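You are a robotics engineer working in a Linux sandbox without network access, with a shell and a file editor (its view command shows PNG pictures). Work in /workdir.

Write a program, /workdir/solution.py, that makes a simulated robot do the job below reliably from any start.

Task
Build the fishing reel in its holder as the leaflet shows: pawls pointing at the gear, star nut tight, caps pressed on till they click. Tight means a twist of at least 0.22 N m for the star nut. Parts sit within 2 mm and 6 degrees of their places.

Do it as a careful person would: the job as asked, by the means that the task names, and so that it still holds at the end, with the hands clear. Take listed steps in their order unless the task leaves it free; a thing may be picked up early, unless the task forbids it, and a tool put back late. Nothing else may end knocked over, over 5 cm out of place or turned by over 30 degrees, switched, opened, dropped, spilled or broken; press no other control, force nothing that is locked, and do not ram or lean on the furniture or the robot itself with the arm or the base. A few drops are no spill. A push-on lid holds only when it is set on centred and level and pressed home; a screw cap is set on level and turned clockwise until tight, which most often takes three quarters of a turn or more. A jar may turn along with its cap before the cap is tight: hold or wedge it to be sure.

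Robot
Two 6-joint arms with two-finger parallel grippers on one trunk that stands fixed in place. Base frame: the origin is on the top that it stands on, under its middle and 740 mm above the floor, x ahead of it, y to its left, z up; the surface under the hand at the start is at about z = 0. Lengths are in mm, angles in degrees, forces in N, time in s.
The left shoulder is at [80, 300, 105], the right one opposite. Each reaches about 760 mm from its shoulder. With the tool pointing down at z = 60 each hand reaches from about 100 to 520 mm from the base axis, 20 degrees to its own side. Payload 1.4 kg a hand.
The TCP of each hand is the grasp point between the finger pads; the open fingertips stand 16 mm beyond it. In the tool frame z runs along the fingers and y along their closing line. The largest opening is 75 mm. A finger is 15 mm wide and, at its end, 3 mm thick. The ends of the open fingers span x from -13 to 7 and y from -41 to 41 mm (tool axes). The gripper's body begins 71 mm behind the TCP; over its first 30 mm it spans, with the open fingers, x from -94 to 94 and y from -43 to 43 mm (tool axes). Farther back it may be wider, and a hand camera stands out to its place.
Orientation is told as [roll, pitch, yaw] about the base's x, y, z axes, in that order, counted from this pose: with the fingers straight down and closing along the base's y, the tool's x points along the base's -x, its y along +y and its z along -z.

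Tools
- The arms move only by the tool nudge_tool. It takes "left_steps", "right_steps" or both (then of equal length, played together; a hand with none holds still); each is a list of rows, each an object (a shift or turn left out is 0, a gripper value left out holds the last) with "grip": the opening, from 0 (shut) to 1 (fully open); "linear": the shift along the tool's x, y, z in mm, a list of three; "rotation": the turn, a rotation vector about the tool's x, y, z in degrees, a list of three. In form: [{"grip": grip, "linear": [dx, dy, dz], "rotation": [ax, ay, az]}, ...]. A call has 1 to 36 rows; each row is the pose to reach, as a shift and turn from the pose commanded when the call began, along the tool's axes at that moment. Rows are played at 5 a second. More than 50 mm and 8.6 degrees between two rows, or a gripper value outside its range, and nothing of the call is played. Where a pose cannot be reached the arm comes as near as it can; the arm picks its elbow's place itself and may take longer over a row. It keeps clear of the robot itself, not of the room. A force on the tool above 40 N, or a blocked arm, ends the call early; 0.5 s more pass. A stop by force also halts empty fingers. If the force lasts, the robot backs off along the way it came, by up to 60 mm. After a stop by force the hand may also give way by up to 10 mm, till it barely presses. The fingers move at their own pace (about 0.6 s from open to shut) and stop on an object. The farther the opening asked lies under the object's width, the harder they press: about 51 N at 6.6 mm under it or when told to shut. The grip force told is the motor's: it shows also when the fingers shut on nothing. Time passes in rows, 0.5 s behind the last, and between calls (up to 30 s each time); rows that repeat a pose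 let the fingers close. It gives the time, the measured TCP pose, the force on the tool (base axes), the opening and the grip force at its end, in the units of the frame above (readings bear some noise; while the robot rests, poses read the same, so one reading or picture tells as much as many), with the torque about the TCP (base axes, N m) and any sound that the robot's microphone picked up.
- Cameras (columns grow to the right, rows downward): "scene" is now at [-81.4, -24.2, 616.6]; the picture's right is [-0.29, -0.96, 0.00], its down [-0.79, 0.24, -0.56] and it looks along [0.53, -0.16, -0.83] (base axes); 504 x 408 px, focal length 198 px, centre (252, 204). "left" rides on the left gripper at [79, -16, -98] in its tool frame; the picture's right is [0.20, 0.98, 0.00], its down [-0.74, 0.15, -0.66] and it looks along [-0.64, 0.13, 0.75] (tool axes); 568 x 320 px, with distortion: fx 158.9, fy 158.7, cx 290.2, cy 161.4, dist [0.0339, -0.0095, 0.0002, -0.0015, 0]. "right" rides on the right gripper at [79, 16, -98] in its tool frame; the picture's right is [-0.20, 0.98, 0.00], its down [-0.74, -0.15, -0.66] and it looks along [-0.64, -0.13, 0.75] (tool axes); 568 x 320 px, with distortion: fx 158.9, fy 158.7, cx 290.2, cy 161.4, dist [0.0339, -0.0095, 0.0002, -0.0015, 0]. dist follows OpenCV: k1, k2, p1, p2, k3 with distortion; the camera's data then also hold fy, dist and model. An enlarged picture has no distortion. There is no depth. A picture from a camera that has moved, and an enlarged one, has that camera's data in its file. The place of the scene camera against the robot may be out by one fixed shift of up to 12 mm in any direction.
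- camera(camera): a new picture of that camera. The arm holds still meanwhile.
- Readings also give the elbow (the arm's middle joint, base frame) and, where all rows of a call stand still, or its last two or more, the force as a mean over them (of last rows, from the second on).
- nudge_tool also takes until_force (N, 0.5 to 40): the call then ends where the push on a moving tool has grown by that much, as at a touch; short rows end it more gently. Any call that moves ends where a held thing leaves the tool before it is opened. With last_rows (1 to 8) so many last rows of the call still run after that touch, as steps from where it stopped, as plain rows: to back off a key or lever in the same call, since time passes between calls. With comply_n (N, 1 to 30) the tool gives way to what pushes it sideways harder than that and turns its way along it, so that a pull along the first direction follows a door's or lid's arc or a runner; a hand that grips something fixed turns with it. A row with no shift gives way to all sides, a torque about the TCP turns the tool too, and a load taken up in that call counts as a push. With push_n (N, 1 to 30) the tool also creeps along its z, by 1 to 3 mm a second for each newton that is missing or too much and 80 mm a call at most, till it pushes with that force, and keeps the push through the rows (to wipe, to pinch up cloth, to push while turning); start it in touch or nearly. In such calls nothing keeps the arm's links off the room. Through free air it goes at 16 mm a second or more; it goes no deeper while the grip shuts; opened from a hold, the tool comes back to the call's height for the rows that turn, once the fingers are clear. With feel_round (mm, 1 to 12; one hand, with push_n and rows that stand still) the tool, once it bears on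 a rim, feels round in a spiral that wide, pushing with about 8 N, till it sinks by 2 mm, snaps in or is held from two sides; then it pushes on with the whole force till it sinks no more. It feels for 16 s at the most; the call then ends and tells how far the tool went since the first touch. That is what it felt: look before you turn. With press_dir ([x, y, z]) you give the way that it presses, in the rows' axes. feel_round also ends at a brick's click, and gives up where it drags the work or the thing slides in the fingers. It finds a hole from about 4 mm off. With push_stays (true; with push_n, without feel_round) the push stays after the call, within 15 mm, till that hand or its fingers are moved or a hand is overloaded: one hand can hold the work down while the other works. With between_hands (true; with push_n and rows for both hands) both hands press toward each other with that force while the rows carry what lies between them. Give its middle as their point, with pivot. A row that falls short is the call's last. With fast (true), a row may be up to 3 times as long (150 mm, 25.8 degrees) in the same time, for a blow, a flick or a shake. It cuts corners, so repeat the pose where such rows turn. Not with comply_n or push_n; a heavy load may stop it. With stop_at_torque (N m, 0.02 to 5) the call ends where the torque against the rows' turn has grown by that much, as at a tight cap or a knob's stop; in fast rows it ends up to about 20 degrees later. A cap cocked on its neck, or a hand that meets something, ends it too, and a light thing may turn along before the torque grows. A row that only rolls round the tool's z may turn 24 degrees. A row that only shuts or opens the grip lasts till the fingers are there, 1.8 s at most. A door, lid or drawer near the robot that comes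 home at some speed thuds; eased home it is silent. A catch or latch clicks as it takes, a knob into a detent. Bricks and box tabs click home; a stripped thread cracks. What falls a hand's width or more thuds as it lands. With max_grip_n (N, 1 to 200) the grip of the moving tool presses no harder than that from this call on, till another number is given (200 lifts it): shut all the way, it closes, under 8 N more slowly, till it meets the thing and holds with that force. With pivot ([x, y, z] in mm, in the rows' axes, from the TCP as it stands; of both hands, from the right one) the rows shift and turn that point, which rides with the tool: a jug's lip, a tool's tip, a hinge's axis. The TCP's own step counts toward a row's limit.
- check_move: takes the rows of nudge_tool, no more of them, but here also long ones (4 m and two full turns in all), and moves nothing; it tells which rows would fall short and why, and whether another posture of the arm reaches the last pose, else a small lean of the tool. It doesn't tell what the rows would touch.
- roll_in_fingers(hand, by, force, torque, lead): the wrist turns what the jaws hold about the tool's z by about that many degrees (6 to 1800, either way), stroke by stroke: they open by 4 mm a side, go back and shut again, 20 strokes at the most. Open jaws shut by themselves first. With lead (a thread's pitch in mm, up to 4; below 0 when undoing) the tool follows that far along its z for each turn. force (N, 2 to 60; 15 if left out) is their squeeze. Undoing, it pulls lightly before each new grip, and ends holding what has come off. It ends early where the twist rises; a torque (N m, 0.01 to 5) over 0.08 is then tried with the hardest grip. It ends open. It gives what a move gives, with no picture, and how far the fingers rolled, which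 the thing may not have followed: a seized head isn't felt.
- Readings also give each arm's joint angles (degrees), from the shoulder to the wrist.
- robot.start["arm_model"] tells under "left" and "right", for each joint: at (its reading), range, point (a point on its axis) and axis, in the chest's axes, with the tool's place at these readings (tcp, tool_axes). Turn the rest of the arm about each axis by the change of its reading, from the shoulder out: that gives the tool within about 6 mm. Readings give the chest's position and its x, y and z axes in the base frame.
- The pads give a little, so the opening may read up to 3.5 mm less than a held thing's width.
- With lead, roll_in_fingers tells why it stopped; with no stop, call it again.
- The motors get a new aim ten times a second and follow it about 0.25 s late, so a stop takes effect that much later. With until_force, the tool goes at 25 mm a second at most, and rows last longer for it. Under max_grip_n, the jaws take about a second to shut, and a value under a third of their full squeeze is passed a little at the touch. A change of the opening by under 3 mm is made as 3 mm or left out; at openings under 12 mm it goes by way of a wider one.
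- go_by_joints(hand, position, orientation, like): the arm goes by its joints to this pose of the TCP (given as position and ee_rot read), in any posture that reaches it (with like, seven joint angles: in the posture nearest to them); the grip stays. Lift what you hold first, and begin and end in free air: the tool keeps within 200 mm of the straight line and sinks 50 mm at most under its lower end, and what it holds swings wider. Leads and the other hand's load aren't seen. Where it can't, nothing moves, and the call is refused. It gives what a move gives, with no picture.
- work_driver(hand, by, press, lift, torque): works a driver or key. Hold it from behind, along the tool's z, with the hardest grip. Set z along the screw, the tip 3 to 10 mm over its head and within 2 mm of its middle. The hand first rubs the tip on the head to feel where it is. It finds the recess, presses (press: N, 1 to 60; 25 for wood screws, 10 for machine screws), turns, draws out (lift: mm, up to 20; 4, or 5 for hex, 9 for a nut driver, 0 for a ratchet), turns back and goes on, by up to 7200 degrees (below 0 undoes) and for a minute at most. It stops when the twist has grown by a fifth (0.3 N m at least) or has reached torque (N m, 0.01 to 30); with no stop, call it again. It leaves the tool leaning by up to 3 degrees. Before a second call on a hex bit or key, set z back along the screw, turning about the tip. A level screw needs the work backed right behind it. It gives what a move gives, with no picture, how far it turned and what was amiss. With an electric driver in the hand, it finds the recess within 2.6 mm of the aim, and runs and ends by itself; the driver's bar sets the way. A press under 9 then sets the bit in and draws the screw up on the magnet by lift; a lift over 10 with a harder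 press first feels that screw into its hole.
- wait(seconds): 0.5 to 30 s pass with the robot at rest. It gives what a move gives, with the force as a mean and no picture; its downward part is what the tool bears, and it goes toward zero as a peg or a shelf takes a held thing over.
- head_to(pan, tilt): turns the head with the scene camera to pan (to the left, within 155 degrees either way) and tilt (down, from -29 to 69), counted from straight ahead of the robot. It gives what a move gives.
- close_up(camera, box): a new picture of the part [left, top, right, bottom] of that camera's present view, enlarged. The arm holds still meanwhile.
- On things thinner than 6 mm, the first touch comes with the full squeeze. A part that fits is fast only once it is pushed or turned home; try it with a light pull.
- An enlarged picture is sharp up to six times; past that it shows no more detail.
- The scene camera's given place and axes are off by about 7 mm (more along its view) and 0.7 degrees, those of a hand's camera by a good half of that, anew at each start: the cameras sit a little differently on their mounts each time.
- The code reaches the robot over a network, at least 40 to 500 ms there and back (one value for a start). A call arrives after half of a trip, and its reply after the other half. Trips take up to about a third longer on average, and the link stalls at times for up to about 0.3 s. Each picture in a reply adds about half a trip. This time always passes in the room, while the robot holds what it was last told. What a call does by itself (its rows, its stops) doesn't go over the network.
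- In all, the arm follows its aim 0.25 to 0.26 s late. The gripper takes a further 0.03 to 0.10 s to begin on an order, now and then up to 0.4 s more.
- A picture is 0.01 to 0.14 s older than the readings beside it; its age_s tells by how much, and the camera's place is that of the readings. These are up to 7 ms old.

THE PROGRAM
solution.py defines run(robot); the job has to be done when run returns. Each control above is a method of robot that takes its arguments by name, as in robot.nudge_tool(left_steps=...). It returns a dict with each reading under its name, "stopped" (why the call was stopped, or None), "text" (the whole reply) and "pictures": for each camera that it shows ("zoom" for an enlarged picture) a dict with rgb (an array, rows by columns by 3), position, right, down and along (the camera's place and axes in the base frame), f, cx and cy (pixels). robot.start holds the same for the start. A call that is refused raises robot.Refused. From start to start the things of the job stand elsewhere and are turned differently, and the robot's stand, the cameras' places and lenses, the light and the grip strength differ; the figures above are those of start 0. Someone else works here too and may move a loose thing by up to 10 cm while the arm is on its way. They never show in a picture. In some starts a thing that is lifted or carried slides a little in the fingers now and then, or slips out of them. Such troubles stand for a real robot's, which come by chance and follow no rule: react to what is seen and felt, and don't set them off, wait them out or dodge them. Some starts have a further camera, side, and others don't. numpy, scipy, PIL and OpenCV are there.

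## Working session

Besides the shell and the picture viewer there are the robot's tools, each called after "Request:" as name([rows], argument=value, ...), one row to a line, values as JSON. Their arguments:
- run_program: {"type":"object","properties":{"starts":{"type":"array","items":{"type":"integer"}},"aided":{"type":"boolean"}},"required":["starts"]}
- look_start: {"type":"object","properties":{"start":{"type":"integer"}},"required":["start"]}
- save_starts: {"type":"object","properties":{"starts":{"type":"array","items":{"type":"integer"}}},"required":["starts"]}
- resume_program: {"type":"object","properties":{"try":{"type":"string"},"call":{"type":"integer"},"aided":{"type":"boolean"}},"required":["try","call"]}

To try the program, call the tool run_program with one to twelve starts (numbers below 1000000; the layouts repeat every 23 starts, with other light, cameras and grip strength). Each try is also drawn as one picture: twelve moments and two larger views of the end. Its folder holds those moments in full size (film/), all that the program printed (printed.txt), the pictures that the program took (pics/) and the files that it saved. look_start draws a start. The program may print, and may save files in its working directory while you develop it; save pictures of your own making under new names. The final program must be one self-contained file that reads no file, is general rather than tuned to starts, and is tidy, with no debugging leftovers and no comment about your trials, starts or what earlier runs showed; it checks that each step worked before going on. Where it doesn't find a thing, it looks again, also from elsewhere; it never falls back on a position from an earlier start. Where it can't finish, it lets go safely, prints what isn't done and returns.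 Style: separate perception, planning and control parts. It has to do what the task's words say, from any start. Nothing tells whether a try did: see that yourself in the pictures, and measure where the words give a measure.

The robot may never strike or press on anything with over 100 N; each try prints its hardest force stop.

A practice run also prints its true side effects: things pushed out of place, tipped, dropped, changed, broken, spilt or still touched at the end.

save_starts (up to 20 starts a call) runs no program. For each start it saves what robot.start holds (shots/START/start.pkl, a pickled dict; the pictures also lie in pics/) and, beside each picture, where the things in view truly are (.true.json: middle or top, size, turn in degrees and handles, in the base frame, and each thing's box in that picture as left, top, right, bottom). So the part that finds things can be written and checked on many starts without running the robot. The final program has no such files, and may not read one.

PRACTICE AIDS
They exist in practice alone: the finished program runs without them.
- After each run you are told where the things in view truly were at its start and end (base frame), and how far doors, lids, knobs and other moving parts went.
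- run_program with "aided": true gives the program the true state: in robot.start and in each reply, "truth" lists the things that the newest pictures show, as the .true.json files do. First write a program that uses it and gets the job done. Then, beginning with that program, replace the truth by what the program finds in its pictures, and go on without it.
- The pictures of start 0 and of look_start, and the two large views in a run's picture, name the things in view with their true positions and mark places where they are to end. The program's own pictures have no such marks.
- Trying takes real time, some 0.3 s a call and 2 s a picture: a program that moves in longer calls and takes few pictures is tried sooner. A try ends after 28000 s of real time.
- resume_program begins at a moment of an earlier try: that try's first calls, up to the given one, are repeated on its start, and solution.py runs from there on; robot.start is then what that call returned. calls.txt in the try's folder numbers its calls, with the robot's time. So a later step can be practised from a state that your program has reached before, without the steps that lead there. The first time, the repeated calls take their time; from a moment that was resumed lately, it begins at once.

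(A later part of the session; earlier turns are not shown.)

```bash
cd /workdir && cat > f.sh <<'E'
#!/bin/bash
# f.sh RUN from,to [width]
sed -n "$2p" /workdir/runs/$1/trace.txt | sed -E 's/\[ +/[/g; s/ +/ /g; s/\. / /g; s/\.\]/]/g; s/\.0,/,/g; s/\.0\)/)/g' | cut -c1-${3:-220}
E
chmod +x f.sh; grep -n -E "washer|wash " runs/041_start94/trace.txt | sed -E 's/\[ +/[/g; s/ +/ /g' | grep -o -E "^[0-9]+: ?[0-9.]+ +[A-Za-z]+|(cork wash|washer re)[^]]*[])]" | tr '\n' ' ' | sed -E 's/ ([0-9]+:)/\n\1/g' | cut -c1-170 | head -50; ./f.sh 041_start94 900,935 200; cat show.py | head -30
```

```text
6: 0.0 TRUTH cork washer', 'centre': [304.0, -34.0, 17.0]
19: 0.0 scene washer re 0.70 [304 -34] cork wash 0.70 [304 -34]
32: 41.7 TRUTH cork washer (302.0, -30.0, 17.0)
39: 53.0 scene washer re 0.70 [304 -34] cork wash 0.70 [304 -34]
167: 237.2 follow washer rest FAIL 0.44 200 tool [0. 0. 0.]
174: 246.8 scene washer re 0.70 [304 -34] cork wash 0.70 [304 -34]
179: 281.0 scene washer re 0.70 [304 -34] cork wash 0.70 [304 -34]
228: 473.7 TRUTH cork washer (291.0, 11.0, 16.0)
232: 482.7 follow washer rest FAIL 0.16 104 tool [0. 0. 0.]
233: 482.7 follow cork washer FAIL 0.20 57 tool [0. 0. 0.]
237: 482.7 TRUTH cork washer (291.0, 12.0, 17.0)
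242: 500.6 TRUTH cork washer (291.0, 13.0, 17.0)
243: 508.9 TRUTH cork washer (292.0, 14.0, 17.0)
275: 626.1 follow washer rest FAIL 0.07 313 tool [0. 0. 0.]
276: 626.1 follow cork washer FAIL 0.10 144 tool [0. 0. 0.]
822:1222.8 scene washer re 0.70 [304 -34]
828:1256.7 scene washer re 0.70 [304 -34]
851:1348.6 TRUTH cork washer (294.0, 14.0, 17.0)
921:1612.6 follow washer rest FAIL 0.08 172 tool [0. 0. 0.]
925:1612.6 round cork washer 0.43 [296.5 13.5]
926:1612.6 plan cork washer ('left', 0.1, 10)
930:1618.1 follow washer rest ok 0.68 299 tool [0. -0.5 -0.5]
931:1618.1 follow cork washer ok 0.70 132 tool [0.3 0.1 0.1]
932:1618.1 round washer rest 0.43 [296.7 16.3] cork washer 0.43 [295. 12.4]
933:1619.8 plan cork washer ('left', 0.1, 10)
934:1619.8 PICK cork washer [295. 12.4 15. ]
936:1622.7 follow cork washer ok 0.64 279 tool [-0.1 0.1 0. ]
938:1624.1 follow cork washer ok 0.61 284 tool [0.6 0.2 0.1]
941:1626.6 TRUTH cork washer (294.0, 14.0, 17.0)
943:1628.8 TRUTH cork washer (295.0, 13.0, 27.0)
945:1630.3 held cork washer 0.55 gap 32.50 d [-0.1 0.3 -0.3]
947:1630.3 TRUTH cork washer (285.0, 167.0, 133.0)
948:1637.6 held cork washer 0.61 gap 32.50 d [0. -0. 0.]
952:1637.6 TRUTH cork washer (286.0, 167.0, 124.0)
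954:1639.6 held cork washer 0.59 gap 32.50 d [-0. 0. -0.]
958:1639.6 TRUTH cork washer (286.0, 167.0, 120.0)
960:1641.7 held cork washer 0.59 gap 32.50 d [0. 0. -0.]
964:1641.7 TRUTH cork washer (286.0, 167.0, 119.0)
966:1643.7 TRUTH cork washer (287.0, 167.0, 122.0)
968:1644.8 TRUTH cork washer (287.0, 167.0, 121.0)
970:1645.8 TRUTH cork washer (286.0, 167.0, 111.0)
972:1647.8 TRUTH cork washer (286.0, 168.0, 106.0)
974:1649.3 TRUTH cork washer (286.0, 168.0, 97.0)
977:1650.7 TRUTH cork washer (287.0, 167.0, 87.0)
979:1652.2 TRUTH cork washer (287.0, 167.0, 81.0)
982:1655.8 TRUTH cork washer (287.0, 167.0, 74.0)
987:1658.7 MEASURE cork washer 0.78 170 [-0.7 0.4 0.2]
994:1666.6 follow washer rest ok 0.68 214 tool [0.3 0. -0.3]
995:1666.6 round washer rest 0.43 [294.8 15.5]
1050:1716.0 TRUTH cork washer (287.0, 167.0, 74.0)
1536.9 travel left [[174, -238, 144]]
1547.4 round #312 [] err [-0.5 0.4 -0.1 -0.6 1.6 -1.5 -5.6 -1.8 2.9]
1547.4 travel left [[279, 297, 200], [640, 293, 200]]
1556.8 round #313 [] err [-0.5 0.4 -0.1 -0.6 1.6 -1.5 -5.6 -1.8 2.9]
1556.8 travel left [[1, 596, 217]]
1563.5 travel right [[616, -395, 144]]
1569.2 round #314 [] err [0.2 0.4 0.1 0.1 0.4 -4.9 -0.7 2.3 -6.9]
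1569.2 travel right [[5, -592, 205]]
1576.2 travel left [[215, 434, 144]]
1579.9 follow #315 line guard FAIL 0.46 172 tool [0 0 0] [0 0 0] thing [0 0] 0.00
1579.9 round #316 ['line guard 0.50 [195 461.9]'] err [-0.5 0.4 -0.1 -0.6 1.6 -1.5 -5.6 -1.8 2.9]
1579.9 travel left [[1, 596, 217]]
1584.9 travel right [[615, -501, 200]]
1590.3 round #317 [] err [0.2 0.4 0.1 0.1 0.4 -4.9 -0.7 2.3 -6.9]
1590.3 travel right [[52, -478, 149]]
1596.8 round #318 [] err [0.2 0.4 0.1 0.1 0.4 -4.9 -0.7 2.3 -6.9]
1596.8 travel right [[5, -592, 205]]
1601.1 travel left [[628, 474, 170]]
1606.8 round #319 [] err [-0.5 0.4 -0.1 -0.6 1.6 -1.5 -5.6 -1.8 2.9]
1606.8 travel left [[210, 89, 145]]
1612.6 follow #320 holder ok 0.73 378 tool [3.3 1.3 -0.2] [0.2 -0.8 0 ] thing [-0 -0.1] -0.40
1612.6 follow #321 washer rest FAIL 0.08 172 tool [0 0 0] [0 0 0] thing [0 0] 0.00
1612.6 follow #322 pressure plate ok 0.67 122 tool [-0.8 0.3 0 ] [0 0 -0.5] thing [0.4 1.3] 0.00
1612.6 follow #323 handle ok 0.70 132 tool [-0.2 -0.9 1.5] [-0.1 0.2 0.4] thing [3.7 5.2] -0.00
1612.6 follow #324 star nut ok 0.85 132 tool [0 -0.2 0.3] [0.2 0 -0 ] thing [-1.6 -1.1] -0.10
1612.6 round #325 ['holder 0.66 [286.1 166.9]', 'pressure plate 0.67 [381.5 80.4]', 'handle 0.66 [149.7 10.8]', 'star nut 0.60 [141.1 125.7]', 'cork washer 0.43 [296.5 13.5]', 'spindle cap 0.59 [133.1
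1612.6 plan cork washer ('left', 0.1, 10)
1612.6 travel left [[264, 28, 91]]
1618.1 follow #326 holder ok 0.66 230 tool [0.7 0.8 -0 ] [-0.2 0.2 -0.2] thing [-0.3 -0.2] -0.20
1618.1 follow #327 sleeve FAIL 0.92 7 tool [0 0 0] [0 0 0] thing [0 0] 0.00
1618.1 follow #328 washer rest ok 0.68 299 tool [0 -0.5 -0.5] [0.2 0 0 ] thing [0.1 2.8] -0.00
1618.1 follow #329 cork washer ok 0.70 132 tool [0.3 0.1 0.1] [-0 0.1 0.1] thing [-1.6 -1.1] -0.00
1618.1 round #330 ['holder 0.66 [285.9 166.6]', 'washer rest 0.43 [296.7 16.3]', 'cork washer 0.43 [295 12.4]'] err [-0.5 0.4 -0.1 -0.5 2 -1.1 -3.3 -1.7 4.1]
1619.8 plan cork washer ('left', 0.1, 10)
1619.8 PICK left cork washer [295 12.4 15 ] r 371 way 4 lean 10 spare 6.00
1619.8 travel left [[293, 14, 44]]
from lab import *
a=sys.argv;show(a[1],[int(x) for x in a[4:]],int(a[2]),w=int(a[3]))
```

View /workdir/runs/041_start94/film.png

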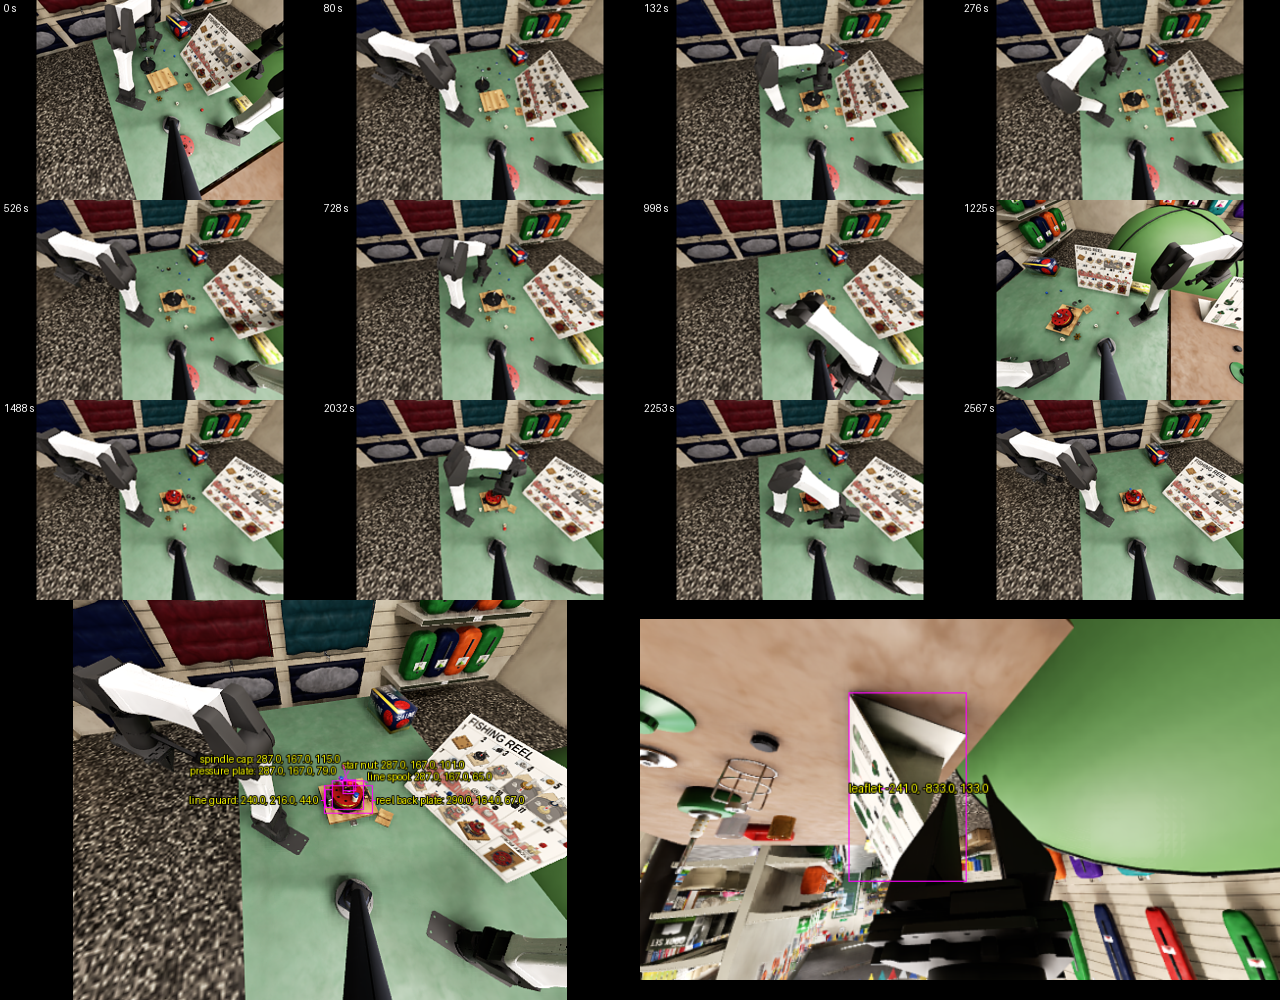

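```bash
cd /workdir && ./f.sh 041_start94 154,330 200 | grep -v -E "follow .* ok|slide" | sed -E 's/ err \[.*//' | cut -c1-170
```

```text
 186.4 ==== FIT 2 pawl call 165 cpu 50
 186.4 travel left [[261, 139, 134], [232, 162, 135], [-1, 594, 217]]
 200.7 travel right [[694, -454, 130]]
 207.1 round #59 []
 207.1 travel right [[656, -472, 170]]
 209.5 round #60 []
 209.5 travel right [[22, -586, 210]]
 217.4 travel left [[538, 363, 78]]
 223.2 round #62 ['bearing 0.65 [530.4 397.6]', 'gear 0.54 [580 356.7]']
 223.2 travel left [[185, 429, 94]]
 229.1 round #63 ['line guard 0.45 [191.5 463 ]']
 229.1 travel left [[186, 429, 135], [387, 13, 133], [373, 24, 81]]
 237.2 follow #64 washer rest FAIL 0.44 200 tool [0 0 0] [0 0 0] thing [0 0] 0.00
 237.2 round #66 ['pressure plate 0.64 [380.3 79 ]']
 237.2 travel left [[374, 23, 99], [0, 592, 216]]
 245.4 travel right [[22, -586, 210]]
 246.8 survey #67 8.09 22
 246.8 survey #68 6.47 22
 246.8 scene ['leaflet 0.89 [503 -106]', 'holder 0.66 [286 165]', 'washer re 0.70 [304 -34]', 'cork wash 0.70 [304 -34]', 'spindle c 0.75 [165 -158]', 'handle ca 0.80 [55
 246.8 travel left [[256, 301, 206]]
 276.2 travel right [[258, -300, 200]]
 281.0 survey #69 7.75 22
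 281.0 survey #70 6.71 22
 281.0 scene ['leaflet 0.89 [503 -106]', 'holder 0.66 [286 165]', 'washer re 0.70 [304 -34]', 'cork wash 0.70 [304 -34]', 'spindle c 0.75 [165 -158]', 'sleeve 0.35 [400 1
 281.0 travel left [[0, 592, 216]]
 310.4 travel right [[339, -815, 145]]
 315.2 round #71 []
 315.2 travel right [[675, -273, 145]]
 321.5 round #72 []
 321.5 travel right [[199, -660, 145]]
 327.7 round #73 []
 327.7 travel right [[630, -228, 199]]
 334.1 round #74 []
 334.1 travel right [[22, -586, 210]]
 341.4 travel left [[392, 667, 145]]
 345.2 round #75 []
 345.2 travel left [[0, 592, 216]]
 349.9 travel right [[490, -361, 145]]
 355.5 round #76 []
 355.5 travel right [[433, -780, 170]]
 360.4 round #77 []
 360.4 travel right [[132, -415, 170], [132, -415, 110]]
 366.8 round #78 []
 366.8 travel right [[131, -416, 170], [663, -414, 170]]
 374.6 round #79 []
 374.6 travel right [[265, -871, 170]]
 380.3 round #80 []
 380.3 travel right [[22, -586, 210]]
 384.6 travel left [[151, 389, 110]]
 387.6 round #82 ['line guard 0.50 [195.5 461.9]']
 387.6 travel left [[1, 593, 217]]
 392.1 travel right [[393, -676, 145]]
 395.9 round #83 []
 395.9 travel right [[205, -562, 145]]
 400.6 round #84 []
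 400.6 travel right [[172, -816, 145]]
 406.2 round #85 []
 406.2 travel right [[650, -251, 200]]
 413.8 round #86 []
 413.8 travel right [[22, -586, 210]]
 420.9 travel left [[653, 168, 150]]
 427.9 round #87 []
 427.9 travel left [[1, 593, 217]]
 435.8 travel right [[272, -304, 150]]
 439.9 round #88 []
 439.9 travel right [[22, -586, 210]]
 445.2 travel left [[-69, 172, 207], [-197, 58, 144]]
 458.5 round #90 ['spool 0.82 [-77.4 -99.9]']
 458.5 travel left [[-68, 176, 201], [2, 591, 210]]
 473.7 travel right [[23, -587, 210], [31, -518, 210], [204, -169, 209], [196, -176, 145]]
 473.7 TRUTH cork washer (291, 11, 16) -163.00
 473.7 TRUTH spacer sleeve (382, 41, 6) -174.00
 482.7 follow #93 washer rest FAIL 0.16 104 tool [0 0 0] [0 0 0] thing [0 0] 0.00
 482.7 follow #94 cork washer FAIL 0.20 57 tool [0 0 0] [0 0 0] thing [0 0] 0.00
 482.7 round #96 ['holder 0.66 [286 165.4]', 'spindle cap 0.75 [163 -158.2]', 'handle 0.66 [146 5.6]']
 482.7 travel right [[206, -160, 209], [11, -589, 215]]
 482.7 TRUTH cork washer (291, 12, 17) -165.00
 491.0 travel left [[182, 483, 144], [252, 589, 144]]
 495.2 round #97 []
 495.2 travel left [[180, 483, 143], [2, 591, 210]]
 500.6 travel right [[23, -517, 213], [-94, -216, 149]]
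 500.6 TRUTH cork washer (291, 13, 17) -170.00
 508.9 TRUTH cork washer (292, 14, 17) -170.00
 514.0 round #99 ['spool 0.82 [-76.9 -99.8]']
 514.0 travel right [[11, -590, 213]]
 530.0 travel left [[453, -1, 200]]
 537.2 round #100 []
 537.2 travel left [[2, 591, 210]]
 545.0 travel right [[190, -576, 149]]
 547.9 round #101 []
 547.9 travel right [[616, -404, 145]]
 554.4 round #102 []
 554.4 travel right [[11, -590, 213]]
 561.1 travel left [[223, 427, 145]]
 564.7 follow #103 line guard FAIL 0.45 184 tool [0 0 0] [0 0 0] thing [0 0] 0.00
 564.7 round #104 []
 564.7 travel left [[87, -195, 199]]
 573.5 round #105 []
 573.5 travel left [[640, 286, 199]]
 581.6 round #106 []
 581.6 travel left [[179, -196, 150]]
 588.0 round #107 []
 588.0 travel left [[256, 399, 150], [594, 571, 150]]
 598.8 round #108 []
 598.8 travel left [[2, 591, 210]]
 604.8 travel right [[346, -831, 199]]
 608.8 round #109 []
 608.8 travel right [[625, -502, 200]]
 613.5 round #110 []
 613.5 travel right [[11, -590, 213]]
 619.7 travel left [[371, 70, 145]]
 626.1 follow #113 washer rest FAIL 0.07 313 tool [0 0 0] [0 0 0] thing [0 0] 0.00
 626.1 follow #114 cork washer FAIL 0.10 144 tool [0 0 0] [0 0 0] thing [0 0] 0.00
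 626.1 round #116 ['holder 0.66 [286 165.5]', 'handle cap 0.80 [551.3 142.2]', 'pressure plate 0.67 [381.1 79.1]', 'sleeve 0.67 [383.1 38.3]']
 626.1 travel left [[236, 168, 153], [-76, 213, 145]]
 638.2 round #117 []
 638.2 travel left [[-81, 209, 170], [226, 444, 169], [525, 704, 170], [525, 704, 145]]
 655.5 round #118 []
 655.5 travel left [[185, 417, 208], [-74, 179, 208], [-151, 99, 150]]
 673.0 round #120 ['spool 0.82 [-76.2 -100.8]']
 673.0 travel left [[-73, 182, 203], [264, 219, 144], [590, 91, 144]]
 686.3 round #121 []
 686.3 travel left [[469, 433, 145]]
 690.8 round #124 ['bearing 0.65 [527.2 395.3]', 'gear 0.54 [578.5 355.5]', 'pawl 0.58 [546.8 458 ]']
 690.8 plan pawl None
 690.8 travel left [[513, 447, 79]]
 694.4 round #127 ['bearing 0.65 [529.8 396.3]', 'pawl 0.58 [544.2 456.9]']
 696.1 plan pawl None
 696.1 PICK left pawl [544.2 456.9 0 ] r 508 way 26 lean 17 spare 6.00
 696.1 travel left [[541, 454, 36]]
 704.1 felt 1.80
 706.3 TRUTH check pawl (545, 454, 5) -112.00
 707.7 closed 13.00 51.00
 707.7 TRUTH check pawl (544, 454, 17) -112.00
 709.2 held #130 pawl 0.54 gap 13.00 d [0.1 0.2 -0 ] [-0.2 0.3 0.2] wide 0.54
 709.2 SET_DOWN left [370 310 0]
 709.2 travel left [[541, 455, 69], [366, 308, 69], [366, 308, 39]]
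 709.2 TRUTH check pawl (368, 310, 25) -135.00 tilt 1
 714.5 held #131 pawl 0.60 gap 13.00 d [0 0 -0] [0.3 -0.1 0.3] wide 0.63
 714.5 TRUTH check pawl (369, 309, 13) -135.00 tilt 1
 716.3 TRUTH check pawl (369, 309, 8) -134.00 tilt 1
 717.7 TRUTH check pawl (369, 309, 6) -134.00 tilt 1
 718.8 TRUTH check pawl (369, 309, 5) -134.00 tilt 1
 719.8 TRUTH check pawl (369, 309, 5) -135.00 tilt 1
 722.0 TRUTH check pawl (369, 309, 5) -135.00
 724.1 plan pawl ('left', 1.2, 10)
 725.6 travel left [[335, 309, 79]]
```

```bash
cd /workdir && ./f.sh 041_start101 155,310 200 | grep -v -E "follow .* ok|slide|round #[0-9]+ \[\]" | sed -E 's/ err \[.*//' | cut -c1-150 | awk '{printf "%s |", $0} NR%3==0{print ""}'; echo; grep -n "scene " runs/041_start101/trace.txt | sed -n 2p | sed -E 's/\[ +/[/g; s/ +/ /g'; grep -n "scene " runs/041_start94/trace.txt | sed -n 2p | sed -E 's/\[ +/[/g; s/ +/ /g'
```

```text
 191.0 ==== FIT 2 pawl call 169 cpu 51 | 193.3 travel left [[332, 137, 69], [248, 187, 69], [275, 343, 154], [664, 421, 154]] | 204.7 round #63 ['gear 0.49 [803.5 451.7]'] |
 204.7 travel left [[17, 584, 211]] | 212.7 travel right [[5, -513, 220], [234, -166, 169], [307, -110, 169], [307, -110, 80]] | 222.6 round #64 ['sleeve 0.76 [338.5 -90.2]'] |
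 222.6 travel left [[17, 584, 211]] | 224.6 travel right [[308, -110, 134], [234, -166, 134], [7, -513, 223], [-15, -605, 223]] | 234.0 survey #65 7.00 20 |
 234.0 survey #66 7.58 20 | 234.0 scene ['leaflet 0.89 [555 -114]', 'holder 0.71 [357 165]', 'pressure 0.81 [106 -55]', 'spindle c 0.74 [34 -104]', 'handle 0.72 [290 -212]', 'sp | 234.0 travel left [[260, 300, 201]] |
 262.5 travel right [[259, -302, 213]] | 267.3 survey #67 7.11 21 | 267.3 survey #68 8.17 21 |
 267.3 scene ['leaflet 0.89 [555 -114]', 'holder 0.71 [357 165]', 'pressure 0.81 [106 -55]', 'spindle c 0.74 [34 -104]', 'spool 0.71 [166 74]', 'washe | 267.3 travel left [[17, 584, 211]] | 296.6 travel right [[274, -349, 219], [574, -418, 219]] |
 301.1 travel right [[330, -729, 150]] | 305.2 travel right [[640, -291, 150]] | 310.5 travel right [[175, -530, 170]] |
 315.8 travel right [[488, -395, 145]] | 320.5 travel right [[-15, -605, 223]] | 327.0 travel left [[607, 26, 199]] |
 334.8 travel left [[17, 584, 211]] | 343.1 travel right [[385, -740, 199]] | 347.1 travel right [[-15, -605, 223]] |
 351.6 travel left [[421, 678, 145]] | 355.6 travel left [[17, 584, 211]] | 360.2 travel right [[262, -879, 144]] |
 364.0 travel right [[159, -388, 109]] | 369.2 travel right [[277, -331, 199], [622, -382, 200]] | 378.3 travel right [[389, -620, 145]] |
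 382.0 travel right [[104, -621, 169]] | 386.1 travel right [[-15, -605, 223]] | 388.6 travel left [[654, 162, 169]] |
 395.6 travel left [[103, 429, 110]] | 402.0 travel left [[17, 584, 211]] | 409.2 travel right [[228, -496, 145]] |
 413.6 travel right [[-15, -605, 223]] | 418.6 travel left [[650, 286, 199]] | 425.0 travel left [[17, 584, 211]] |
 432.0 travel right [[6, -513, 222], [-115, -166, 145], [-125, -158, 145]] | 446.5 travel right [[-205, -74, 145]] | 451.1 travel right [[-204, -75, 170], [-107, -157, 170], [215, -455, 169], [468, -708, 169], [468, -708, 149]] |
 465.7 travel right [[215, -455, 155], [259, -206, 199], [410, -136, 199]] | 473.4 travel right [[259, -206, 197], [-15, -605, 223]] | 479.6 travel left [[574, 587, 170]] |
 484.6 travel left [[225, 444, 145]] | 488.9 travel left [[17, 584, 211]] | 493.0 travel right [[301, -310, 144]] |
 497.2 round #93 ['handle 0.74 [290.7 -211.5]'] | 497.2 travel right [[-14, -603, 222]] | 502.1 travel left [[498, 738, 149]] |
 506.7 travel left [[17, 584, 211]] | 512.0 travel right [[636, -413, 145]] | 517.8 travel right [[-14, -603, 222]] |
 524.5 travel left [[97, -135, 199]] | 534.4 travel left [[621, 473, 199]] | 541.7 round #98 ['gear 0.49 [803.2 452.2]'] |
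 541.7 travel left [[329, 577, 145]] | 545.8 travel left [[19, 582, 209]] | 550.3 travel right [[305, -796, 200]] |
 553.9 travel right [[-14, -603, 222]] | 558.0 travel left [[455, 341, 145]] | 562.8 follow #104 bearing FAIL 0.41 73 tool [0 0 0] [0 0 0] thing [0 0] 0.00 |
 562.8 round #105 ['handle cap 0.80 [530.7 171.2]', 'bearing 0.71 [431 328.6]', 'line guard 0.64 [498.9 331.4]'] | 562.8 travel left [[278, 323, 147], [-48, 187, 201], [-155, 121, 149]] | 576.4 follow #106 spindle cap FAIL 0.40 14 tool [0 0 0] [0 0 0] thing [0 0] 0.00 |
 576.4 travel left [[-43, 182, 145]] | 583.3 travel left [[19, 583, 211]] | 596.6 travel right [[156, -472, 149]] |
 599.2 travel right [[-14, -603, 222]] | 602.5 travel left [[629, 107, 145]] | 609.7 travel left [[170, -176, 149]] |
 615.4 travel left [[19, 583, 211]] | 625.6 travel right [[213, -878, 199]] | 629.3 travel right [[117, -512, 203], [73, -80, 170], [88, 167, 169]] |
 643.9 travel right [[89, 166, 169], [74, -80, 169], [137, -505, 170], [229, -750, 169], [229, -750, 144]] | 658.1 travel right [[-14, -603, 222]] | 662.2 travel left [[-55, 195, 201], [-148, 85, 145]] |
 676.0 travel left [[-54, 194, 201], [19, 583, 211]] | 689.8 travel right [[236, -215, 145]] | 694.6 round #119 ['sleeve 0.76 [337.6 -90.4]', 'handle 0.74 [291.1 -211.9]', 'star nut 0.61 [201.8 -128.4]'] |
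 694.6 travel right [[39, -491, 170]] | 700.1 travel left [[19, 583, 211]] | 701.9 travel right [[-12, -604, 223]] |
 704.1 survey #121 8.59 21 | 704.1 survey #122 8.14 21 | 704.1 scene ['leaflet 0.89 [555 -114]', 'holder 0.71 [357 165]', 'pressure 0.81 [106 -55]', 'spindle c 0.74 [34 -104]', 'spool 0.71 [166 74]', 'washe |
 704.1 plan pawl None | 704.1 travel left [[579, 423, 79]] | 735.6 round #124 ['pawl 0.54 [614.4 431.2]'] |
 737.2 plan pawl None | 737.2 PICK left pawl [614.4 431.2 0 ] r 569 way -16 lean 24 spare 6.00 | 737.2 travel left [[609, 431, 36]] |
 737.2 TRUTH check pawl (612, 511, 5) 145.00 | 740.5 follow #125 pawl FAIL 0.19 107 tool [0 0 0] [0 0 0] thing [0 0] 0.00 | 740.5 follow #126 pawl FAIL ASTRAY 0.18 102 tool [0 0 0] [0 0 0] thing [0 0] 0.00 |
 740.5 follow #127 pawl FAIL 0.19 107 tool [0 0 0] [0 0 0] thing [0 0] 0.00 | 740.5 PRINT Once more: the pawl isn't where it was | 740.5 plan pawl None |
 742.5 travel left [[580, 423, 79]] | 744.5 follow #128 pawl FAIL 0.14 63 tool [0 0 0] [0 0 0] thing [0 0] 0.00 | 744.5 round #129 ['pawl 0.69 [614.3 510 ]'] |
 746.4 plan pawl None | 746.4 PICK left pawl [614.3 510 0 ] r 592 way -27 lean 31 spare 6.00 | 746.4 travel left [[607, 510, 36]] |

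41: 50.6 scene ['leaflet 0.89 [555 -114]', 'holder 0.71 [360 164]', 'pressure 0.81 [106 -55]', 'spindle c 0.74 [34 -104]', 'handle 0.72 [290 -212]', 'spool 0.71 [166 74]', 'washer re 0.66 [435 20]', 'cork wash 0.66 [435 20]', 'handle 0.65 [75 -19]', 'handle ca 0.77 [532 172]', 'handle ca 0.77 [505 121]', 'sleeve 0.68 [335 -89]', 'back plat 0.66 [294 386]', 'star nut 0.60 [201 -129]', 'pressure 0.46 [792 447]', 'bearing 0.70 [429 328]', 'line guar 0.61 [498 331]', 'bearing 0.62 [661 301]', 'pawl 0.57 [541 377]', 'sleeve 0.33 [608 430]']
39: 53.0 scene ['leaflet 0.89 [503 -106]', 'holder 0.66 [287 165]', 'washer re 0.70 [304 -34]', 'cork wash 0.70 [304 -34]', 'handle 0.64 [146 4]', 'spindle c 0.75 [165 -158]', 'handle ca 0.80 [551 141]', 'sleeve 0.66 [400 1]', 'star nut 0.59 [142 126]', 'pressure 0.64 [380 79]', 'spool 0.82 [-78 -99]', 'handle 0.73 [167 204]', 'handle ca 0.79 [581 243]', 'line guar 0.30 [781 -508]', 'line guar 0.39 [748 -467]', 'back plat 0.62 [378 308]', 'pressure 0.47 [571 351]', 'bearing 0.65 [526 393]', 'bearing 0.57 [684 326]', 'pawl 0.63 [273 447]', 'sleeve 0.32 [533 450]']
```

```bash
cd /workdir && cat src/40_finding.py
```

```text
# ======================================================================================================
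# Perception: finding the things on the table
# ======================================================================================================

TABLE, BLUE, RED, WARM, DARK, PLAIN, UNSEEN = range(7)
TABLE_GREEN = np.array([102.0, 128.0, 96.0], np.float32)
PAINTS = {name: np.array([0, *weights, 0], np.float32) for name, weights in {
    "blue": (1, 0, 0, 0.3, 0.3), "red": (0, 1, 0.2, 0.3, 0.3), "brass": (0, 0.3, 1, 0.7, 0.7),
    "steel": (0.2, 0, 0.7, 0.9, 1), "sealed": (1, 0, 0.7, 0.9, 1), "black": (0.2, 0, 0.2, 1, 0.8),
    "ivory": (0, 0, 1, 0.3, 0.9), "wood": (0, 0.4, 1, 0.3, 0.3), "paper": (0.2, 0.5, 0.5, 0, 1)}.items()}
ON_TABLE = Doubt(spread((30, 30, 2), (0.3, 0.3, 20)))


def sort_colours(view):
    """Tells for each pixel whether it shows the green table, and if not, roughly which colour it has."""
    smooth = cv2.GaussianBlur(view.rgb.astype(np.float32), (0, 0), 1.0) + 6
    coarse = smooth[::4, ::4]
    ground = view.on_plane(np.dstack(np.meshgrid(*(np.arange(0, n, 4) for n in view.size))), 0)
    green = (coarse[..., 1] > np.maximum(1.06 * coarse[..., 0], 1.03 * coarse[..., 2])) & (coarse[..., 1] > 35)
    green &= view.filled[::4, ::4] & (np.hypot(ground[..., 0] - 250, ground[..., 1]) < 700)
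    if green.sum() > 50:
        smooth *= TABLE_GREEN / np.median(coarse[green], 0)
    red, green, blue = cv2.split(smooth)
    usual = np.log(TABLE_GREEN[[0, 2]] / TABLE_GREEN[1])
    hue = np.log(np.dstack([red, blue]) / green[..., None]) / (usual @ usual)
    along, across = hue @ usual, hue @ np.array([usual[1], -usual[0]])
    washed_out = green > 1.5 * cv2.blur(green, (41, 41))
    table = (along > np.where(washed_out, 0.9, 0.38)) & (along < 2.5) & (np.abs(across) < 0.3 + 0.15 * along)
    tests = [~view.filled, table, (blue > 1.25 * red) & (blue > 1.05 * green),
             (red > 1.25 * green) & (red - green > 2.5 * (green - blue)) & (red > 45),
             smooth.max(2) < 58, (red > 1.3 * blue) & (red > 0.9 * green)]
    return np.select(tests, [UNSEEN, TABLE, BLUE, RED, DARK, WARM], PLAIN).astype(np.uint8)


def painted_share(view, kind, pose):
    """How well the colours fit that a view shows where a thing would be."""
    part = view.around(pose(kind.shape.corners), 50, 2.0)
    colours = sort_colours(part)[silhouette(part, kind.shape, pose) > 0]
    colours = colours[(colours != TABLE) & (colours != UNSEEN)]
    return float(PAINTS[kind.paint][colours].mean()) if len(colours) else 0.0


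def silhouette(view, shape, pose, margin=0.0, gap=0.0, mask=None):
    """The pixels that a shape covers, with a margin in pixels and a gap in mm around it."""
    mask = np.zeros(view.filled.shape, np.uint8) if mask is None else mask
    for piece in shape.pieces:
        points = pose(piece)
        points = points[(points - view.pose.p) @ view.pose.axis > 10]
        if len(points) > 2:
            hull = cv2.convexHull(np.round(np.clip(view.project(points), -20000, 20000)).astype(np.int32))
            cv2.fillConvexPoly(mask, hull, 1)
            border = margin + gap * view.f / max(norm(points.mean(0) - view.pose.p), 80.0)
            if border:
                cv2.polylines(mask, [hull], True, 1, 2 * math.ceil(border))
    return mask


def set_on_feet(view):
    """Corrects the place of a scene camera by the robot's own feet in its picture."""
    coarse, fine = (view.around(FEET.corners, 70, finest) for finest in (0.6, 1.5))
    doubt = Doubt(spread(12, 0.8), about=view.pose.p)
    tries = slide_search(coarse, FEET, [Pose()], 70, slack=1.5)
    fits = [refine([coarse], FEET, pose, Pose(), doubt, widths=(4, 2, 1.2)) for pose in tries]
    if fits:
        fit = refine([fine], FEET, max(fits, key=lambda fit: fit.score).pose, Pose(), doubt, widths=(2, 1.2))
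        if fit.score > 0.4 and fit.count > 40:
            return view.seen_from(fit.pose.inverse() @ view.pose)
    return view


def best_turn(view, shape, pose, others):
    """The turn about its own axis that lays a shape's marks on the most edges."""
    def suits(turn):
        turned = pose @ Pose(R=rot_z(turn))
        _, pixels, normals, weights = view.outline(shape.marks, turned, 4.0, [(shape, turned), *others])
        if len(pixels) < 6:
            return 0.0
        return weights @ match_edges(*view.edge_peaks(pixels, normals, 4), 0 * weights, 1.8)[1] / (weights.sum() + 10)
    return max(np.arange(-90, 90, 2.5), key=lambda turn: suits(turn) + 0.03 * (turn == 0))


def covered(view, shape, pose, patch):
    """Which pixels of a patch a shape covers."""
    part = view.around(pose(shape.corners), 2)
    inside = patch + part.centre - view.centre
    return part.contains(inside) & (part.sample(silhouette(part, shape, pose, 1.5), inside) > 0)


def locate(view, shape, poses, reach, doubt, others=(), expected=None, finest=3.0, any_turn=False, in_plane=True):
    """The best fit of a shape near some poses: first on a coarse copy of the view, then on finer ones."""
    corners = np.concatenate([pose(shape.corners) for pose in poses[::1 + len(poses) // 6]])
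    scale = min(1.6, 50 / shape.radius) * (2 if reach < 8 or not in_plane and shape.radius > 30 else 1)
    coarse, fine = (view.around(corners, reach + 4, k) for k in (scale, min(finest, 45 * finest / shape.radius)))
    keep = 12 if not in_plane else 3 if len(poses) > 1 or expected is not None else 1
    tries = slide_search(coarse, shape, poses, reach, others, keep, 1.0 if shape.radius < 30 else 2.0, in_plane)
    fits = [refine([coarse], shape, pose, expected or pose, doubt, others, (2.5, 1.5, 1.0), 3.0) for pose in tries]
    if not fits:
        return Fit(poses[0], 0.0, 0.0)
    best = max(fits, key=lambda fit: fit.score * math.sqrt(fit.count)).pose
    turn = Pose(R=rot_z(best_turn(coarse, shape, best, others) if any_turn and shape.marks else 0))
    best, expected = best @ turn, (expected or best) @ turn
    if fine.f > 3 * coarse.f:
        best = refine([fine.shrunk(math.sqrt(coarse.f / fine.f))], shape, best, expected, doubt, others, (2.5, 1.5), 3.0).pose
    return refine([fine], shape, best, expected, doubt, others, (2.0, 1.4, 1.0), 3.0)


def place_upright(view, kind, point, reach, others=(), yaws=None):
    yaws = kind.yaws(min(20.0, 800 / kind.shape.radius)) if yaws is None else yaws
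    return locate(view, kind.shape, [Pose(point, rot_z(yaw)) for yaw in yaws], reach, ON_TABLE, others, any_turn=True)


def place_over(view, kind, patch, point, others, finest=3.0):
    """Fits a kind near a point so that it covers a patch of pixels: how well that is borne out, and the fit."""
    shape, poses = kind.shape, []
    for yaw in kind.yaws(10):
        pose = Pose(point, rot_z(yaw))
        middle = pose(shape.cloud.mean(0))
        poses.append(pose.shifted(view.on_plane(patch.mean(0), middle[2]) - middle))
    poses.sort(key=lambda pose: -covered(view, shape, pose, patch).mean())
    searches = [([pose], 5) for pose in poses[:12]] + [(poses, 5 + shape.radius)]
    fits = [locate(view, shape, *search, ON_TABLE, others, finest=finest) for search in searches]
    ranks = [fit.score * fit.count ** 0.25 * covered(view, shape, fit.pose, patch).mean() for fit in fits]
    return max(ranks), fits[np.argmax(ranks)]


def best_lie(view, thing, others):
    """Of all the ways that a part may stand or lie, the kind and the fit that a close view bears out best."""
    finder = Finder(view)
    near = silhouette(view, *thing.placed, gap=6.0) > 0
    patch = np.argwhere(near & (PAINTS[thing.kind.paint][finder.colours] > 0.6))[:, ::-1]
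    if len(patch) < 12:
        return thing.kind, Fit(thing.pose, 0.0, 0.0)
    fits = {kind: place_over(view, kind, patch, thing.pose.p, others, 6.0) for kind in lies_of(thing.kind)}
    kind = max(fits, key=lambda kind: fits[kind][0])
    return kind, fits[kind][1]


def find_on_top(view, kind, shelf, others):
    """Looks for a part on top of a large thing, clear of some others; returns the best sighting or None."""
    height = shelf.pose.p[2] + SHELVES[shelf.kind]

    def off_shelf(points):
        return shelf.kind.shape.distances(shelf.pose.inverse()(points))

    def rests(shape, pose):
        return (off_shelf(pose.p[None])[0] < 1 and hidden_share(shape, pose.raised(0.5), pose.p + 2000 * UP, others) < 0.15
                and hidden_share(shape, pose.raised(0.5), view.pose.p, others) < 0.5
                and all(norm(place.p - pose.p) > 5 for _, place in others))

    spots = shelf.pose([(x, y, SHELVES[shelf.kind]) for x, y in itertools.product(range(-75, 90, 30), repeat=2)])
    spots = spots[(off_shelf(spots) < 15) & view.contains(view.project(spots))]
    fits = [(lie, place_upright(view, lie, spot, 22, others)) for lie in lies_of(kind) for spot in spots]
    found = [Sighting({lie: (fit.score * painted_share(view, lie, fit.pose), fit.pose)}, height) for lie, fit in fits
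             if fit.score > 0.3 and fit.count > 25 and rests(lie.shape, fit.pose.raised(height - fit.pose.p[2]))]
    return max(found, key=lambda sighting: sighting.merit, default=None)


def right_way_round(view, kind, pose, others):
    """A thing's pose, or another one if the thing suits the view clearly better when it is turned."""
    kept, turned = (place_upright(view, kind, pose.p, 25, others, yaws) for yaws in ([pose.yaw], None))
    better = turned.score > kept.score + 0.04 and abs(wrap(turned.pose.yaw - pose.yaw)) > 8
    return Pose(flat(turned.pose.p), rot_z(turned.pose.yaw)) if better else pose


class Sighting:
    """Something seen on a surface at some height: for each kind that it might be, how well that suits (0 to 1) and a pose."""

    def __init__(self, guesses, height=0.0):
        ranked, self.height = sorted(guesses, key=lambda kind: guesses[kind][0]), height
        self.kind, self.merits = ranked[-1], {kind.upright: guesses[kind][0] for kind in ranked}
        self.merit, self.pose = guesses[self.kind]


class Finder:
    """Explains a view thing by thing, the large ones first."""

    def __init__(self, view):
        self.view, self.colours = view, sort_colours(view)
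        self.explained = np.zeros(view.filled.shape, np.uint8)
        self.known = []
        for shape, pose in view.blockers:
            self.colours[silhouette(view, shape, pose, 0.012 * view.f) > 0] = UNSEEN

    def explain(self, shape, pose, gap=2.0):
        silhouette(self.view, shape, pose, 1.5, gap, self.explained)
        self.known.append((shape, pose))

    def from_above(self, grid):
        """The colours that points show."""
        pixels = self.view.project(grid)
        return np.where(self.view.contains(pixels) & ((grid - self.view.pose.p) @ self.view.pose.axis > 1),
                        self.view.sample(self.colours, pixels), UNSEEN)

    def paint_share(self, kind, pose):
        colours = self.colours[(silhouette(self.view, kind.shape, pose) > 0) & (self.explained == 0)]
        colours = colours[(colours != TABLE) & (colours != UNSEEN)]
        return float(PAINTS[kind.paint][colours].mean()) if len(colours) else 0.0

    def judge(self, kind, fit):
        """How well a fit suits, by its edges, its colours and how much of it is seen."""
        top = fit.pose.raised(min(kind.shape.height, 16.0))(0.6 * kind.shape.radius * round_directions(12))
        seen = np.mean(self.from_above(top) != UNSEEN)
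        return Sighting({kind: (fit.score * self.paint_share(kind, fit.pose) * min(1.0, 0.3 + seen), fit.pose)})

    def leaflet(self):
        """Looks for a leaning white board with table in front of it."""
        def rows(across):
            return np.array([(x, -97 + share * (97 + LEAFLET_TOP), 265 * share) for x in across for share in shares(4)[:, 0]])
        face, beside = rows(np.linspace(-195, 195, 7)), rows((-230, 230))
        front = np.array([(x, -112, 0) for x in np.linspace(-195, 195, 7)])
        places = np.array(list(itertools.product(range(100, 1000, 20), range(-700, 700, 20), [0])), float)
        best = (0.0, places[0], 0)
        for yaw in range(-170, 0, 5):
            near = places[np.mean(self.from_above(places[:, None] + front @ rot_z(-yaw)) == TABLE, 1) > 0.25]
            near = near[PAINTS["paper"][self.from_above(near[:, None] + face[::4] @ rot_z(-yaw))].mean(1) > 0.2]
            on, off = (PAINTS["paper"][self.from_above(near[:, None] + points @ rot_z(-yaw))].mean(1)
                       for points in (face, beside))
            merit = on - 0.3 * off + 0.3 * np.mean(self.from_above(near[:, None] + front @ rot_z(-yaw)) == TABLE, 1)
            if len(near) and merit.max() > best[0]:
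                best = (float(merit.max()), near[merit.argmax()], yaw)
        fit = place_upright(self.view, LEAFLET, best[1], 35, yaws=best[2] + np.arange(-6, 7, 2))
        return Sighting({LEAFLET: (fit.score * min(best[0], 1.0), fit.pose)})

    def large(self, kind, middle, reach):
        """Looks for a large thing by its colour and then by its outline."""
        radius = LARGE_KINDS[kind]
        steps = np.arange(-reach - 2 * radius, reach + 2 * radius, 4.0)
        grid = np.dstack(np.meshgrid(middle[0] + steps, middle[1] + steps, [min(kind.shape.height, 16.0)]))
        colours = self.from_above(grid)
        paint = np.where(self.view.sample(self.explained, self.view.project(grid)), 0, PAINTS[kind.paint][colours])
        inner, outer = (cv2.GaussianBlur(paint, (0, 0), k * radius / 4) for k in (0.45, 1.1))
        merit = (inner - 0.6 * outer) * (cv2.GaussianBlur((colours == TABLE).astype(np.float32), (0, 0), radius / 4) > 0.15)
        tops = np.argwhere((merit == ndimage.maximum_filter(merit, int(radius / 4))) & (merit > 0.18))
        tops = sorted(tops, key=lambda top: -merit[top[0], top[1]])[:4]
        fits = [place_upright(self.view, kind, flat(grid[row, column]), 0.6 * radius, self.known) for row, column in tops]
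        return max((self.judge(kind, fit) for fit in fits), key=lambda found: found.merit, default=None)

    def blobs(self):
        """Unexplained patches of a small part's size that have table around them: middle and pixels of each."""
        foreign = (self.colours != TABLE) & (self.colours != UNSEEN) & (self.explained == 0)
        foreign = cv2.morphologyEx(foreign.astype(np.uint8), cv2.MORPH_CLOSE, np.ones((3, 3), np.uint8))
        _, labels, boxes, middles = cv2.connectedComponentsWithStats(foreign)
        found = []
        for label in 1 + np.flatnonzero(boxes[1:, 4] > 12):
            left, top, width, height, area = boxes[label]
            point = self.view.on_plane(middles[label], 8)
            scale = self.view.scale(point)
            if not 30 < area / scale ** 2 < 4500 or max(width, height) > 130 * scale or norm(point) > 1100:
                continue
            circle = middles[label] + (0.6 * max(width, height) + 3 * scale) * round_directions(24)[:, :2]
            around = self.view.sample(self.colours, circle)
            if np.mean(around == TABLE) > 0.3 and np.mean(around == UNSEEN) < 0.2:
                pixels = np.argwhere(labels[top:top + height, left:left + width] == label)[:, ::-1] + [left, top]
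                found.append((middles[label], pixels))
        return sorted(found, key=lambda blob: -len(blob[1]))

    def identify(self, pixels, kinds):
        """Tries each kind on a patch."""
        guesses = {}
        for kind in kinds:
            paint = float(PAINTS[kind.paint][self.view.sample(self.colours, pixels)].mean())
            point = self.view.on_plane(pixels.mean(0), 0.75 * kind.shape.height)
            scale = self.view.scale(point)
            span = np.ptp(pixels, axis=0).max() / scale
            if paint < 0.35 or span < 0.7 * kind.shape.radius:
                continue
            others = [(shape, pose) for shape, pose in self.known if norm(pose.p - point) < shape.radius + 2 * shape.height]
            if kind is kind.upright:
                fit = place_upright(self.view, kind, flat(point), 6 + 0.3 * span, others)
            else:
                fit = place_over(self.view, kind, pixels, flat(point), others)[1]
            inside = covered(self.view, kind.shape, fit.pose, pixels)
            if inside.any() and fit.count > 8:
                paint = float(PAINTS[kind.paint][self.view.sample(self.colours, pixels[inside])].mean())
                guesses[kind] = (fit.score * paint * inside.mean() ** 0.5, fit.pose)
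        return Sighting(guesses) if guesses else None

    def small(self, kinds, wanted=lambda point: True):
        """All small things at places that are wanted."""
        found, tried = [], set()
        for _ in range(2):
            for middle, pixels in self.blobs():
                pixels = pixels[self.view.sample(self.explained, pixels) == 0]
                mark = (len(pixels), *np.round(middle))
                if mark not in tried and len(pixels) > 12 and wanted(self.view.on_plane(middle, 8)):
                    tried.add(mark)
                    sighting = self.identify(pixels, kinds)
                    if sighting and sighting.merit > 0.3:
                        found.append(sighting)
                        self.explain(sighting.kind.shape, sighting.pose)
        return found
```

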